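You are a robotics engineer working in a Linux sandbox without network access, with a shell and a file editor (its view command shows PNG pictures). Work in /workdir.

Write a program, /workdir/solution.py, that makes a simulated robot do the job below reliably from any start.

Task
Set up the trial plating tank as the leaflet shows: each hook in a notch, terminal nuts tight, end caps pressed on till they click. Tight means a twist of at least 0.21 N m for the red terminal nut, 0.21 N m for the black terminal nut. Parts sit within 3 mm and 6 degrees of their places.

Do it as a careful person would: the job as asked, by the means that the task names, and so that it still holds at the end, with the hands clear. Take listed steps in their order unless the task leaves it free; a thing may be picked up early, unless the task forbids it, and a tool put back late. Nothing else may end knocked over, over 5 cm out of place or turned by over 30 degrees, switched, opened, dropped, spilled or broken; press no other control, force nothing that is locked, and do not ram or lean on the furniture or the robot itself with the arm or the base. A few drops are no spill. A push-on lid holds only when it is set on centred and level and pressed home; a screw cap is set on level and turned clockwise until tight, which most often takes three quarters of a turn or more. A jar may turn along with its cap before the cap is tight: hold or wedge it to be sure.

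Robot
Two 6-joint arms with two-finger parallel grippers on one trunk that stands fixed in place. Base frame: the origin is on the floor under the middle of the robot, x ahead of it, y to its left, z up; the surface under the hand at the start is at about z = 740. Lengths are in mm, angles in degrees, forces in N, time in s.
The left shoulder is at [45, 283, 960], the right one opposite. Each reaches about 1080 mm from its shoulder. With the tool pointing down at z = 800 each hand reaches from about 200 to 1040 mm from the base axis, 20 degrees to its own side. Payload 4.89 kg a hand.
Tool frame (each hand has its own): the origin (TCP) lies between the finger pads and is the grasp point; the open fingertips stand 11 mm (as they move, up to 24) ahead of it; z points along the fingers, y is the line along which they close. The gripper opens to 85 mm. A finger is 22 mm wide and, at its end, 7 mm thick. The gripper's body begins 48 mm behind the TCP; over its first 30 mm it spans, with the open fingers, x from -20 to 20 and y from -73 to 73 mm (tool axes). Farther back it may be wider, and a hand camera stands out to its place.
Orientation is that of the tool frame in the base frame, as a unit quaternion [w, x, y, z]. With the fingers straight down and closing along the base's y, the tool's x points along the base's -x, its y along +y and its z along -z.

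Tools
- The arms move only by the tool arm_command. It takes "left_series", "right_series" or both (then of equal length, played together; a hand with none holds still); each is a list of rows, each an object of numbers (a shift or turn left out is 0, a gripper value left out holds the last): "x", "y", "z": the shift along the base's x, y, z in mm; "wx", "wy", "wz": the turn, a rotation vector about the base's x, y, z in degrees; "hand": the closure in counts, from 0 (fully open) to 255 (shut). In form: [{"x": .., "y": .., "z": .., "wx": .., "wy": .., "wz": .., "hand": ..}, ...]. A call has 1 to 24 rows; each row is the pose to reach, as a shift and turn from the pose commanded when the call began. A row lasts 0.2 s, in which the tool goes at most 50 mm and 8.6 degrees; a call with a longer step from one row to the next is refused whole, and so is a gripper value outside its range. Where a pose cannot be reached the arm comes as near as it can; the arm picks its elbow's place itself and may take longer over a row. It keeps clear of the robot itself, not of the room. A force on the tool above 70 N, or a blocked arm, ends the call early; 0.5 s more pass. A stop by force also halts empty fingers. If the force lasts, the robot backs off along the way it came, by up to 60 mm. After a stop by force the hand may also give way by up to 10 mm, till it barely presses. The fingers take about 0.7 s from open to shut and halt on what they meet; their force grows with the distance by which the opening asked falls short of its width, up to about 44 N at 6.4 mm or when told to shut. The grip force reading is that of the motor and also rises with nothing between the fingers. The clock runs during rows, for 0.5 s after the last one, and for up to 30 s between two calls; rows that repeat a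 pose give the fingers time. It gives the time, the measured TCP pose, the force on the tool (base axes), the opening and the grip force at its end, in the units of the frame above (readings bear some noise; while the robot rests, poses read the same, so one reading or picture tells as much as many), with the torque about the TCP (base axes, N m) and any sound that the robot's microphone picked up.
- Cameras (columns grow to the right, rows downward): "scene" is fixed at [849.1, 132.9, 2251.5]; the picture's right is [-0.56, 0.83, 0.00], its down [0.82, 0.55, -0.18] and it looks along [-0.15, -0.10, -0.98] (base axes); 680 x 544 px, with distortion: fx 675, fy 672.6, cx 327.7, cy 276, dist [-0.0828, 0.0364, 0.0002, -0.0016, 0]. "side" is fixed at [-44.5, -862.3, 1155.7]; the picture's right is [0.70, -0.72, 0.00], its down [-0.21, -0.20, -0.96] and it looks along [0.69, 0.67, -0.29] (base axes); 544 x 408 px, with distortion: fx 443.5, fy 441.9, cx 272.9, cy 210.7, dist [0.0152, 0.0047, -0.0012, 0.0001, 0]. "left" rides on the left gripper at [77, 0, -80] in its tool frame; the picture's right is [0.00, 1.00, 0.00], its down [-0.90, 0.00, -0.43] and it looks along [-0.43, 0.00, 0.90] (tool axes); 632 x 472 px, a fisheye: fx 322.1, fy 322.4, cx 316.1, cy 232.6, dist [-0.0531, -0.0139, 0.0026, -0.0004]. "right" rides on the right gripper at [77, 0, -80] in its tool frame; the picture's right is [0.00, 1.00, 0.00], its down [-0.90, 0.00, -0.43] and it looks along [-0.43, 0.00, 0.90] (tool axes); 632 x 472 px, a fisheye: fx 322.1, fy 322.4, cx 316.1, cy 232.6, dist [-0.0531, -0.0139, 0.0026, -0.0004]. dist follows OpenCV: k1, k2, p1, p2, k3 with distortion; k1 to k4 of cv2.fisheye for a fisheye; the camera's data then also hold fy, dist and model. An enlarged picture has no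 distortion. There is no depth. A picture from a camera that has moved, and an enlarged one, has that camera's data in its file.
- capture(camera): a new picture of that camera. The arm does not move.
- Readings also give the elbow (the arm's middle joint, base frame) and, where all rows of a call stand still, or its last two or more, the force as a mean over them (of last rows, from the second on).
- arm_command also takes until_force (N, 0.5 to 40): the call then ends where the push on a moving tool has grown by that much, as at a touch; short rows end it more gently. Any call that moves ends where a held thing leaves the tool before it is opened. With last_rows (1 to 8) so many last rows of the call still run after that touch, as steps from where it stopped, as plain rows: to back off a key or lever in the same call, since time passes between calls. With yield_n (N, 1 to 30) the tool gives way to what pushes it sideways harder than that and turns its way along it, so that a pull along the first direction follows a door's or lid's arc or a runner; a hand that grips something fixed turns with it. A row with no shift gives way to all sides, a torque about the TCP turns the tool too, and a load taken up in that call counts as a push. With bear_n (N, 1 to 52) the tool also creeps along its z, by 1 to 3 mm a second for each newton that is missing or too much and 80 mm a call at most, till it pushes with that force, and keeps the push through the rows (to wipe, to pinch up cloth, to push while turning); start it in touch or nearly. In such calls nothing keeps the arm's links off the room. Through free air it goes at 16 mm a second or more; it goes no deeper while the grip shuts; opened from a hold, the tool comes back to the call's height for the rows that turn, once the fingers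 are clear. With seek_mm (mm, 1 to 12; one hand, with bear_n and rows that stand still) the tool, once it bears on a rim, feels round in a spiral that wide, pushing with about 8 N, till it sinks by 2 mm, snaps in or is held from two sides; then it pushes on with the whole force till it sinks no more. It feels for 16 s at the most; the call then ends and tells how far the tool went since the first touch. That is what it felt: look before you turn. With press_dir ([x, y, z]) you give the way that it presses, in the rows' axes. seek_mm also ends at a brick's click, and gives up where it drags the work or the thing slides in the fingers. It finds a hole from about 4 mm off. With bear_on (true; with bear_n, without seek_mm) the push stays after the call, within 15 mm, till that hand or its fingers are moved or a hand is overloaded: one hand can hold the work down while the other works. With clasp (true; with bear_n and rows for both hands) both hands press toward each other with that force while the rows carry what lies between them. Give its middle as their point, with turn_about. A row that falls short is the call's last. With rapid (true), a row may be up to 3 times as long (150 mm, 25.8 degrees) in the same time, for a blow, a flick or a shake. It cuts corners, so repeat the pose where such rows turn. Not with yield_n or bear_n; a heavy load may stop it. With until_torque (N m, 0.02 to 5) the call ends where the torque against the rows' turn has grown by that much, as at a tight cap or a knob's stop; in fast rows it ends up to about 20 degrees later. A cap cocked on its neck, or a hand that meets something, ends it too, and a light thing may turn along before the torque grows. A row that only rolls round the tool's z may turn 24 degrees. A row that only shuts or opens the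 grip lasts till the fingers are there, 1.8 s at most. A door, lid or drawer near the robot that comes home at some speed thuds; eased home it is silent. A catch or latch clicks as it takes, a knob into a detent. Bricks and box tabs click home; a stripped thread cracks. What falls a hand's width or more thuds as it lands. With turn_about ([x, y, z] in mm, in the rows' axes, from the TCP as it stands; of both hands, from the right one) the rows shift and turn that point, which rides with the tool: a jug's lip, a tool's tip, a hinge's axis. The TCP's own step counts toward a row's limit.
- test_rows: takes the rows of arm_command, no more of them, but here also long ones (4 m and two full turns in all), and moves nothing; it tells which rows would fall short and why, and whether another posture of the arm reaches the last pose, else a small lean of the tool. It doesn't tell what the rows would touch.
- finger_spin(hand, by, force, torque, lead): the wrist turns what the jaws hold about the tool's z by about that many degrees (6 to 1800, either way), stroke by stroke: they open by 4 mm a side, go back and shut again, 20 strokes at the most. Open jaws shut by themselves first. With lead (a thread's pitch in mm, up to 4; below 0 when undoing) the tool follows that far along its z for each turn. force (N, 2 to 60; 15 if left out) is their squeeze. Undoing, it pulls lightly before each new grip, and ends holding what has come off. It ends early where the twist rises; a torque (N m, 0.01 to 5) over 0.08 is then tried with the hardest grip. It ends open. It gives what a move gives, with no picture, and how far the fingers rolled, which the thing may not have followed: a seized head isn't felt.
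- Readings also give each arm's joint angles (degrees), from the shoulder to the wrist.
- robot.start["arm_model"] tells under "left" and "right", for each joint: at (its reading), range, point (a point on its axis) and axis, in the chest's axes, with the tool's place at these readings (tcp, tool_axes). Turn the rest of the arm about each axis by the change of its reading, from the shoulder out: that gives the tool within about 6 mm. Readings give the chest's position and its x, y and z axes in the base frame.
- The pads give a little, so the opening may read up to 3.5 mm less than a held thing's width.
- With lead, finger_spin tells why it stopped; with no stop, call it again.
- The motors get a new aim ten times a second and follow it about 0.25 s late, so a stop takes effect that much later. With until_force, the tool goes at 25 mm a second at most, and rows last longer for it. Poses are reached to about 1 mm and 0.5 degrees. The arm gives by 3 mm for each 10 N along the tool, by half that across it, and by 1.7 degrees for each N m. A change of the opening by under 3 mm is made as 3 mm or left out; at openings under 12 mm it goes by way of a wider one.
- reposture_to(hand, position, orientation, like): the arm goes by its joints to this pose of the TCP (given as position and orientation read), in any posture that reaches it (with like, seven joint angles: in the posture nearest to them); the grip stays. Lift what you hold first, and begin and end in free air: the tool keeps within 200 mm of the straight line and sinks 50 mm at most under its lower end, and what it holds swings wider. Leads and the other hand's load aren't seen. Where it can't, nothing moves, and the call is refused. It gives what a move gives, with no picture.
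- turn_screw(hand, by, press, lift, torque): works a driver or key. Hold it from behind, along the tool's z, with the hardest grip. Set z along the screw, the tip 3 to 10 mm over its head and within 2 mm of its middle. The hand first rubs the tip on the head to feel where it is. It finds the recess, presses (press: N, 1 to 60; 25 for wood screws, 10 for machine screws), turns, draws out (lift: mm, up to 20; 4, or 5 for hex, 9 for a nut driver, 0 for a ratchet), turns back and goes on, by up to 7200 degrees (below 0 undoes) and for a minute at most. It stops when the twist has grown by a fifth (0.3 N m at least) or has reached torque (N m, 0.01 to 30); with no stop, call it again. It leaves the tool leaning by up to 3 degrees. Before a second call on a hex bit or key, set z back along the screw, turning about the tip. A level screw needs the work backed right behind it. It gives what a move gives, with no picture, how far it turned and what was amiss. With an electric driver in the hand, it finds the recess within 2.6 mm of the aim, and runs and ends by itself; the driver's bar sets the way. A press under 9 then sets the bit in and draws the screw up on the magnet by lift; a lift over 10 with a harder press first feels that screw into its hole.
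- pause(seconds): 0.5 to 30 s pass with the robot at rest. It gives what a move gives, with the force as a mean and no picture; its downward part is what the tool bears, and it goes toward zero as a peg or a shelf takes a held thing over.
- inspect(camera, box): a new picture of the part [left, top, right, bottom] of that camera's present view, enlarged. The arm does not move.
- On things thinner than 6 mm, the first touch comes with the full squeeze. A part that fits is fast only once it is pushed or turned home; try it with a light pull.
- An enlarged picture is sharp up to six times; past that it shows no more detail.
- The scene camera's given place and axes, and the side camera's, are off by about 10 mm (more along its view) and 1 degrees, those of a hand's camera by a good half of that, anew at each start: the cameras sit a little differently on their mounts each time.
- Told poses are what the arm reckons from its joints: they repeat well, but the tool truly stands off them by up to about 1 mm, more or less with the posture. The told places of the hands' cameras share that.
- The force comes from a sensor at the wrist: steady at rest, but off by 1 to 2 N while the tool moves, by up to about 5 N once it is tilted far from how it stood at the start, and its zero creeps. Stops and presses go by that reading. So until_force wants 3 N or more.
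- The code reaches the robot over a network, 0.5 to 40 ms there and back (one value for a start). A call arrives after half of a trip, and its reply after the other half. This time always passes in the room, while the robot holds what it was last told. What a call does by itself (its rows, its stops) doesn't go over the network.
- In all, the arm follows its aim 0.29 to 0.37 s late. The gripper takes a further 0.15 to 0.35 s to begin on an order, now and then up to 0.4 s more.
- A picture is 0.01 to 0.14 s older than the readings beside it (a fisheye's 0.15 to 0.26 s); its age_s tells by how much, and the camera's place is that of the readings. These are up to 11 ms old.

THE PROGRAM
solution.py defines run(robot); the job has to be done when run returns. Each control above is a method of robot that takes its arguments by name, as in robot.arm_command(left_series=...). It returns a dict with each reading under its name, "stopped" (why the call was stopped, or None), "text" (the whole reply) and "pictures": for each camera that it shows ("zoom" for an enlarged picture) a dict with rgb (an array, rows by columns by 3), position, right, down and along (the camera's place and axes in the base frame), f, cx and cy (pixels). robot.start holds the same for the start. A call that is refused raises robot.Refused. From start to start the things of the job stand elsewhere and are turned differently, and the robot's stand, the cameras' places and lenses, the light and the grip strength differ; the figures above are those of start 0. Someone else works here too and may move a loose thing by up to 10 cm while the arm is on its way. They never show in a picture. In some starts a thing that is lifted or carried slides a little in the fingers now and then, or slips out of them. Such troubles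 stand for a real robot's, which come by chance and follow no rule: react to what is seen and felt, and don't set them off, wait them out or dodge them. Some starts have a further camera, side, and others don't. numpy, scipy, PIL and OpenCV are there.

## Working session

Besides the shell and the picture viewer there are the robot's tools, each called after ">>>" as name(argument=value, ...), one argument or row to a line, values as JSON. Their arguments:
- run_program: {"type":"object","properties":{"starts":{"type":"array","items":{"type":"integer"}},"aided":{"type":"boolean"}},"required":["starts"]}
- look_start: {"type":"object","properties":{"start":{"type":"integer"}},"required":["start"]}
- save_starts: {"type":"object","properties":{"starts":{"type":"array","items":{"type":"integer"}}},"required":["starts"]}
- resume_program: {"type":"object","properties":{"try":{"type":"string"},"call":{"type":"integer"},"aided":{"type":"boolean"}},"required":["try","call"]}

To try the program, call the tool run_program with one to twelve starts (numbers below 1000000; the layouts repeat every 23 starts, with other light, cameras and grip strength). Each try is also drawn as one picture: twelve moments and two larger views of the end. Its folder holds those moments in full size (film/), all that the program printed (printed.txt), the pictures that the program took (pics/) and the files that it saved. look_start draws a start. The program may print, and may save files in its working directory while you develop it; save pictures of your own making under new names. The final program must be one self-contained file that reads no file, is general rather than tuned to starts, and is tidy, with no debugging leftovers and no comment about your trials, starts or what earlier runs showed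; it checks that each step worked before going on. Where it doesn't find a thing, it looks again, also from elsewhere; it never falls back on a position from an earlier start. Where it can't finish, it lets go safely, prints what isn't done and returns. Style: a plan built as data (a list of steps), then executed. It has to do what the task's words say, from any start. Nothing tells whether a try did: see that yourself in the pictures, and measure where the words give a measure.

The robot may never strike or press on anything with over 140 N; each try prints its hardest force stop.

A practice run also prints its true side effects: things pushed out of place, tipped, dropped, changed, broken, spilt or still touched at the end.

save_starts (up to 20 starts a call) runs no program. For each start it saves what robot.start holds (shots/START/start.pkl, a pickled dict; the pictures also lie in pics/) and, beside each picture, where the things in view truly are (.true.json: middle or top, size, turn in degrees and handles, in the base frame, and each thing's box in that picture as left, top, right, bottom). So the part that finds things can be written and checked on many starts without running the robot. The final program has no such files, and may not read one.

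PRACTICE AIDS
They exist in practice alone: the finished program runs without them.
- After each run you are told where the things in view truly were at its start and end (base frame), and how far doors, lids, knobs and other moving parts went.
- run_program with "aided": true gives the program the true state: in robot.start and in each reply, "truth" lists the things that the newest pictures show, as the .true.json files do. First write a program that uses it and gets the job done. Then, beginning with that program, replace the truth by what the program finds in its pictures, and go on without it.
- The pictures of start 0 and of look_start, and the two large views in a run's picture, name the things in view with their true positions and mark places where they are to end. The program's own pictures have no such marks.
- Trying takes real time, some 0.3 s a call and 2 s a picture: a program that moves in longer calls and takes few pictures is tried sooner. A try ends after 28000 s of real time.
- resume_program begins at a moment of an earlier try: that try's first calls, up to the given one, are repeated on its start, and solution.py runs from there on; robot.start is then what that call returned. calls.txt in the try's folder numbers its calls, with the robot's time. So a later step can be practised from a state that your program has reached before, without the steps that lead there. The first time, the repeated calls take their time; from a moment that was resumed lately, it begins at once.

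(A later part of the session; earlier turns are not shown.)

View /workdir/w/ends_039.png

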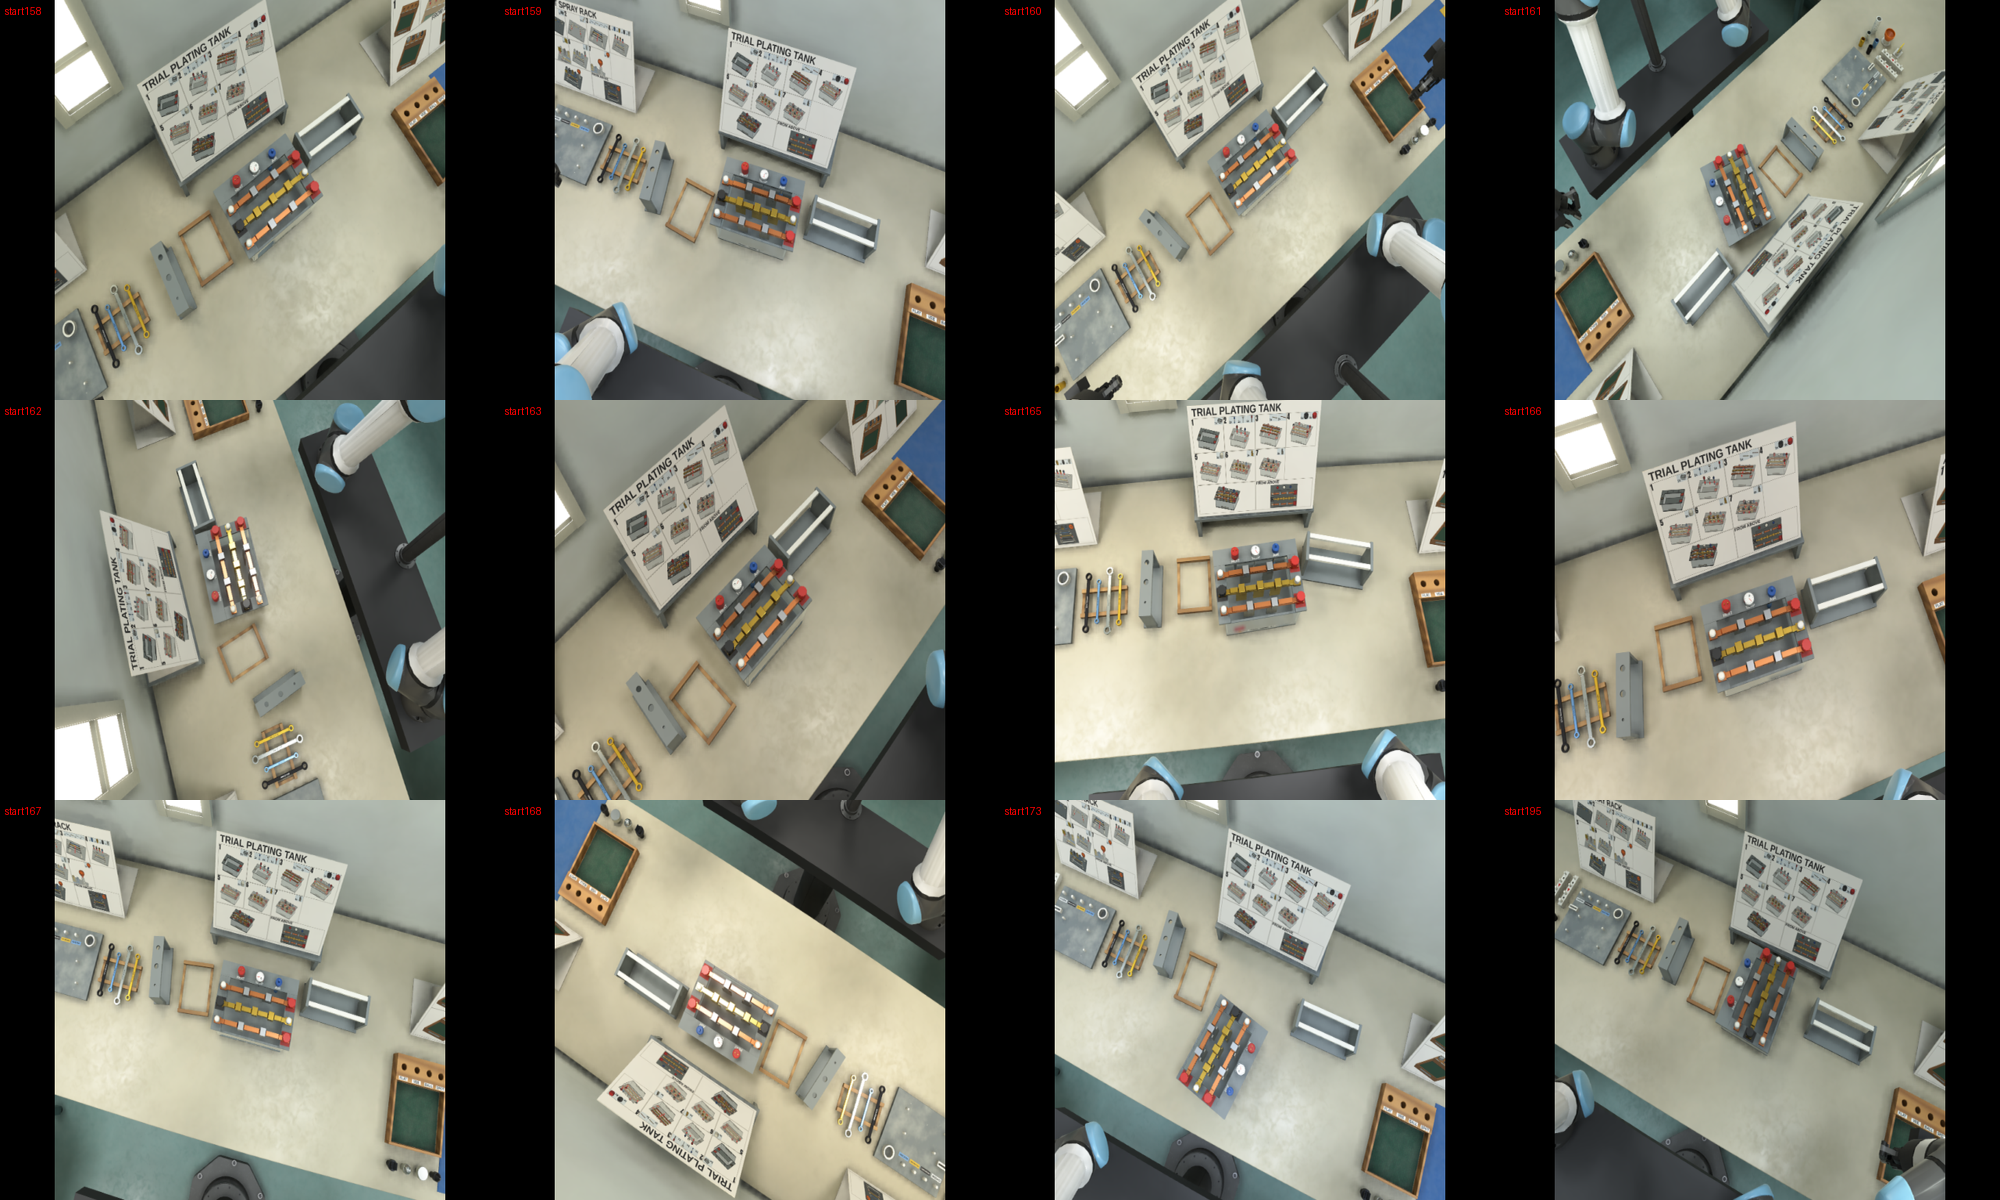

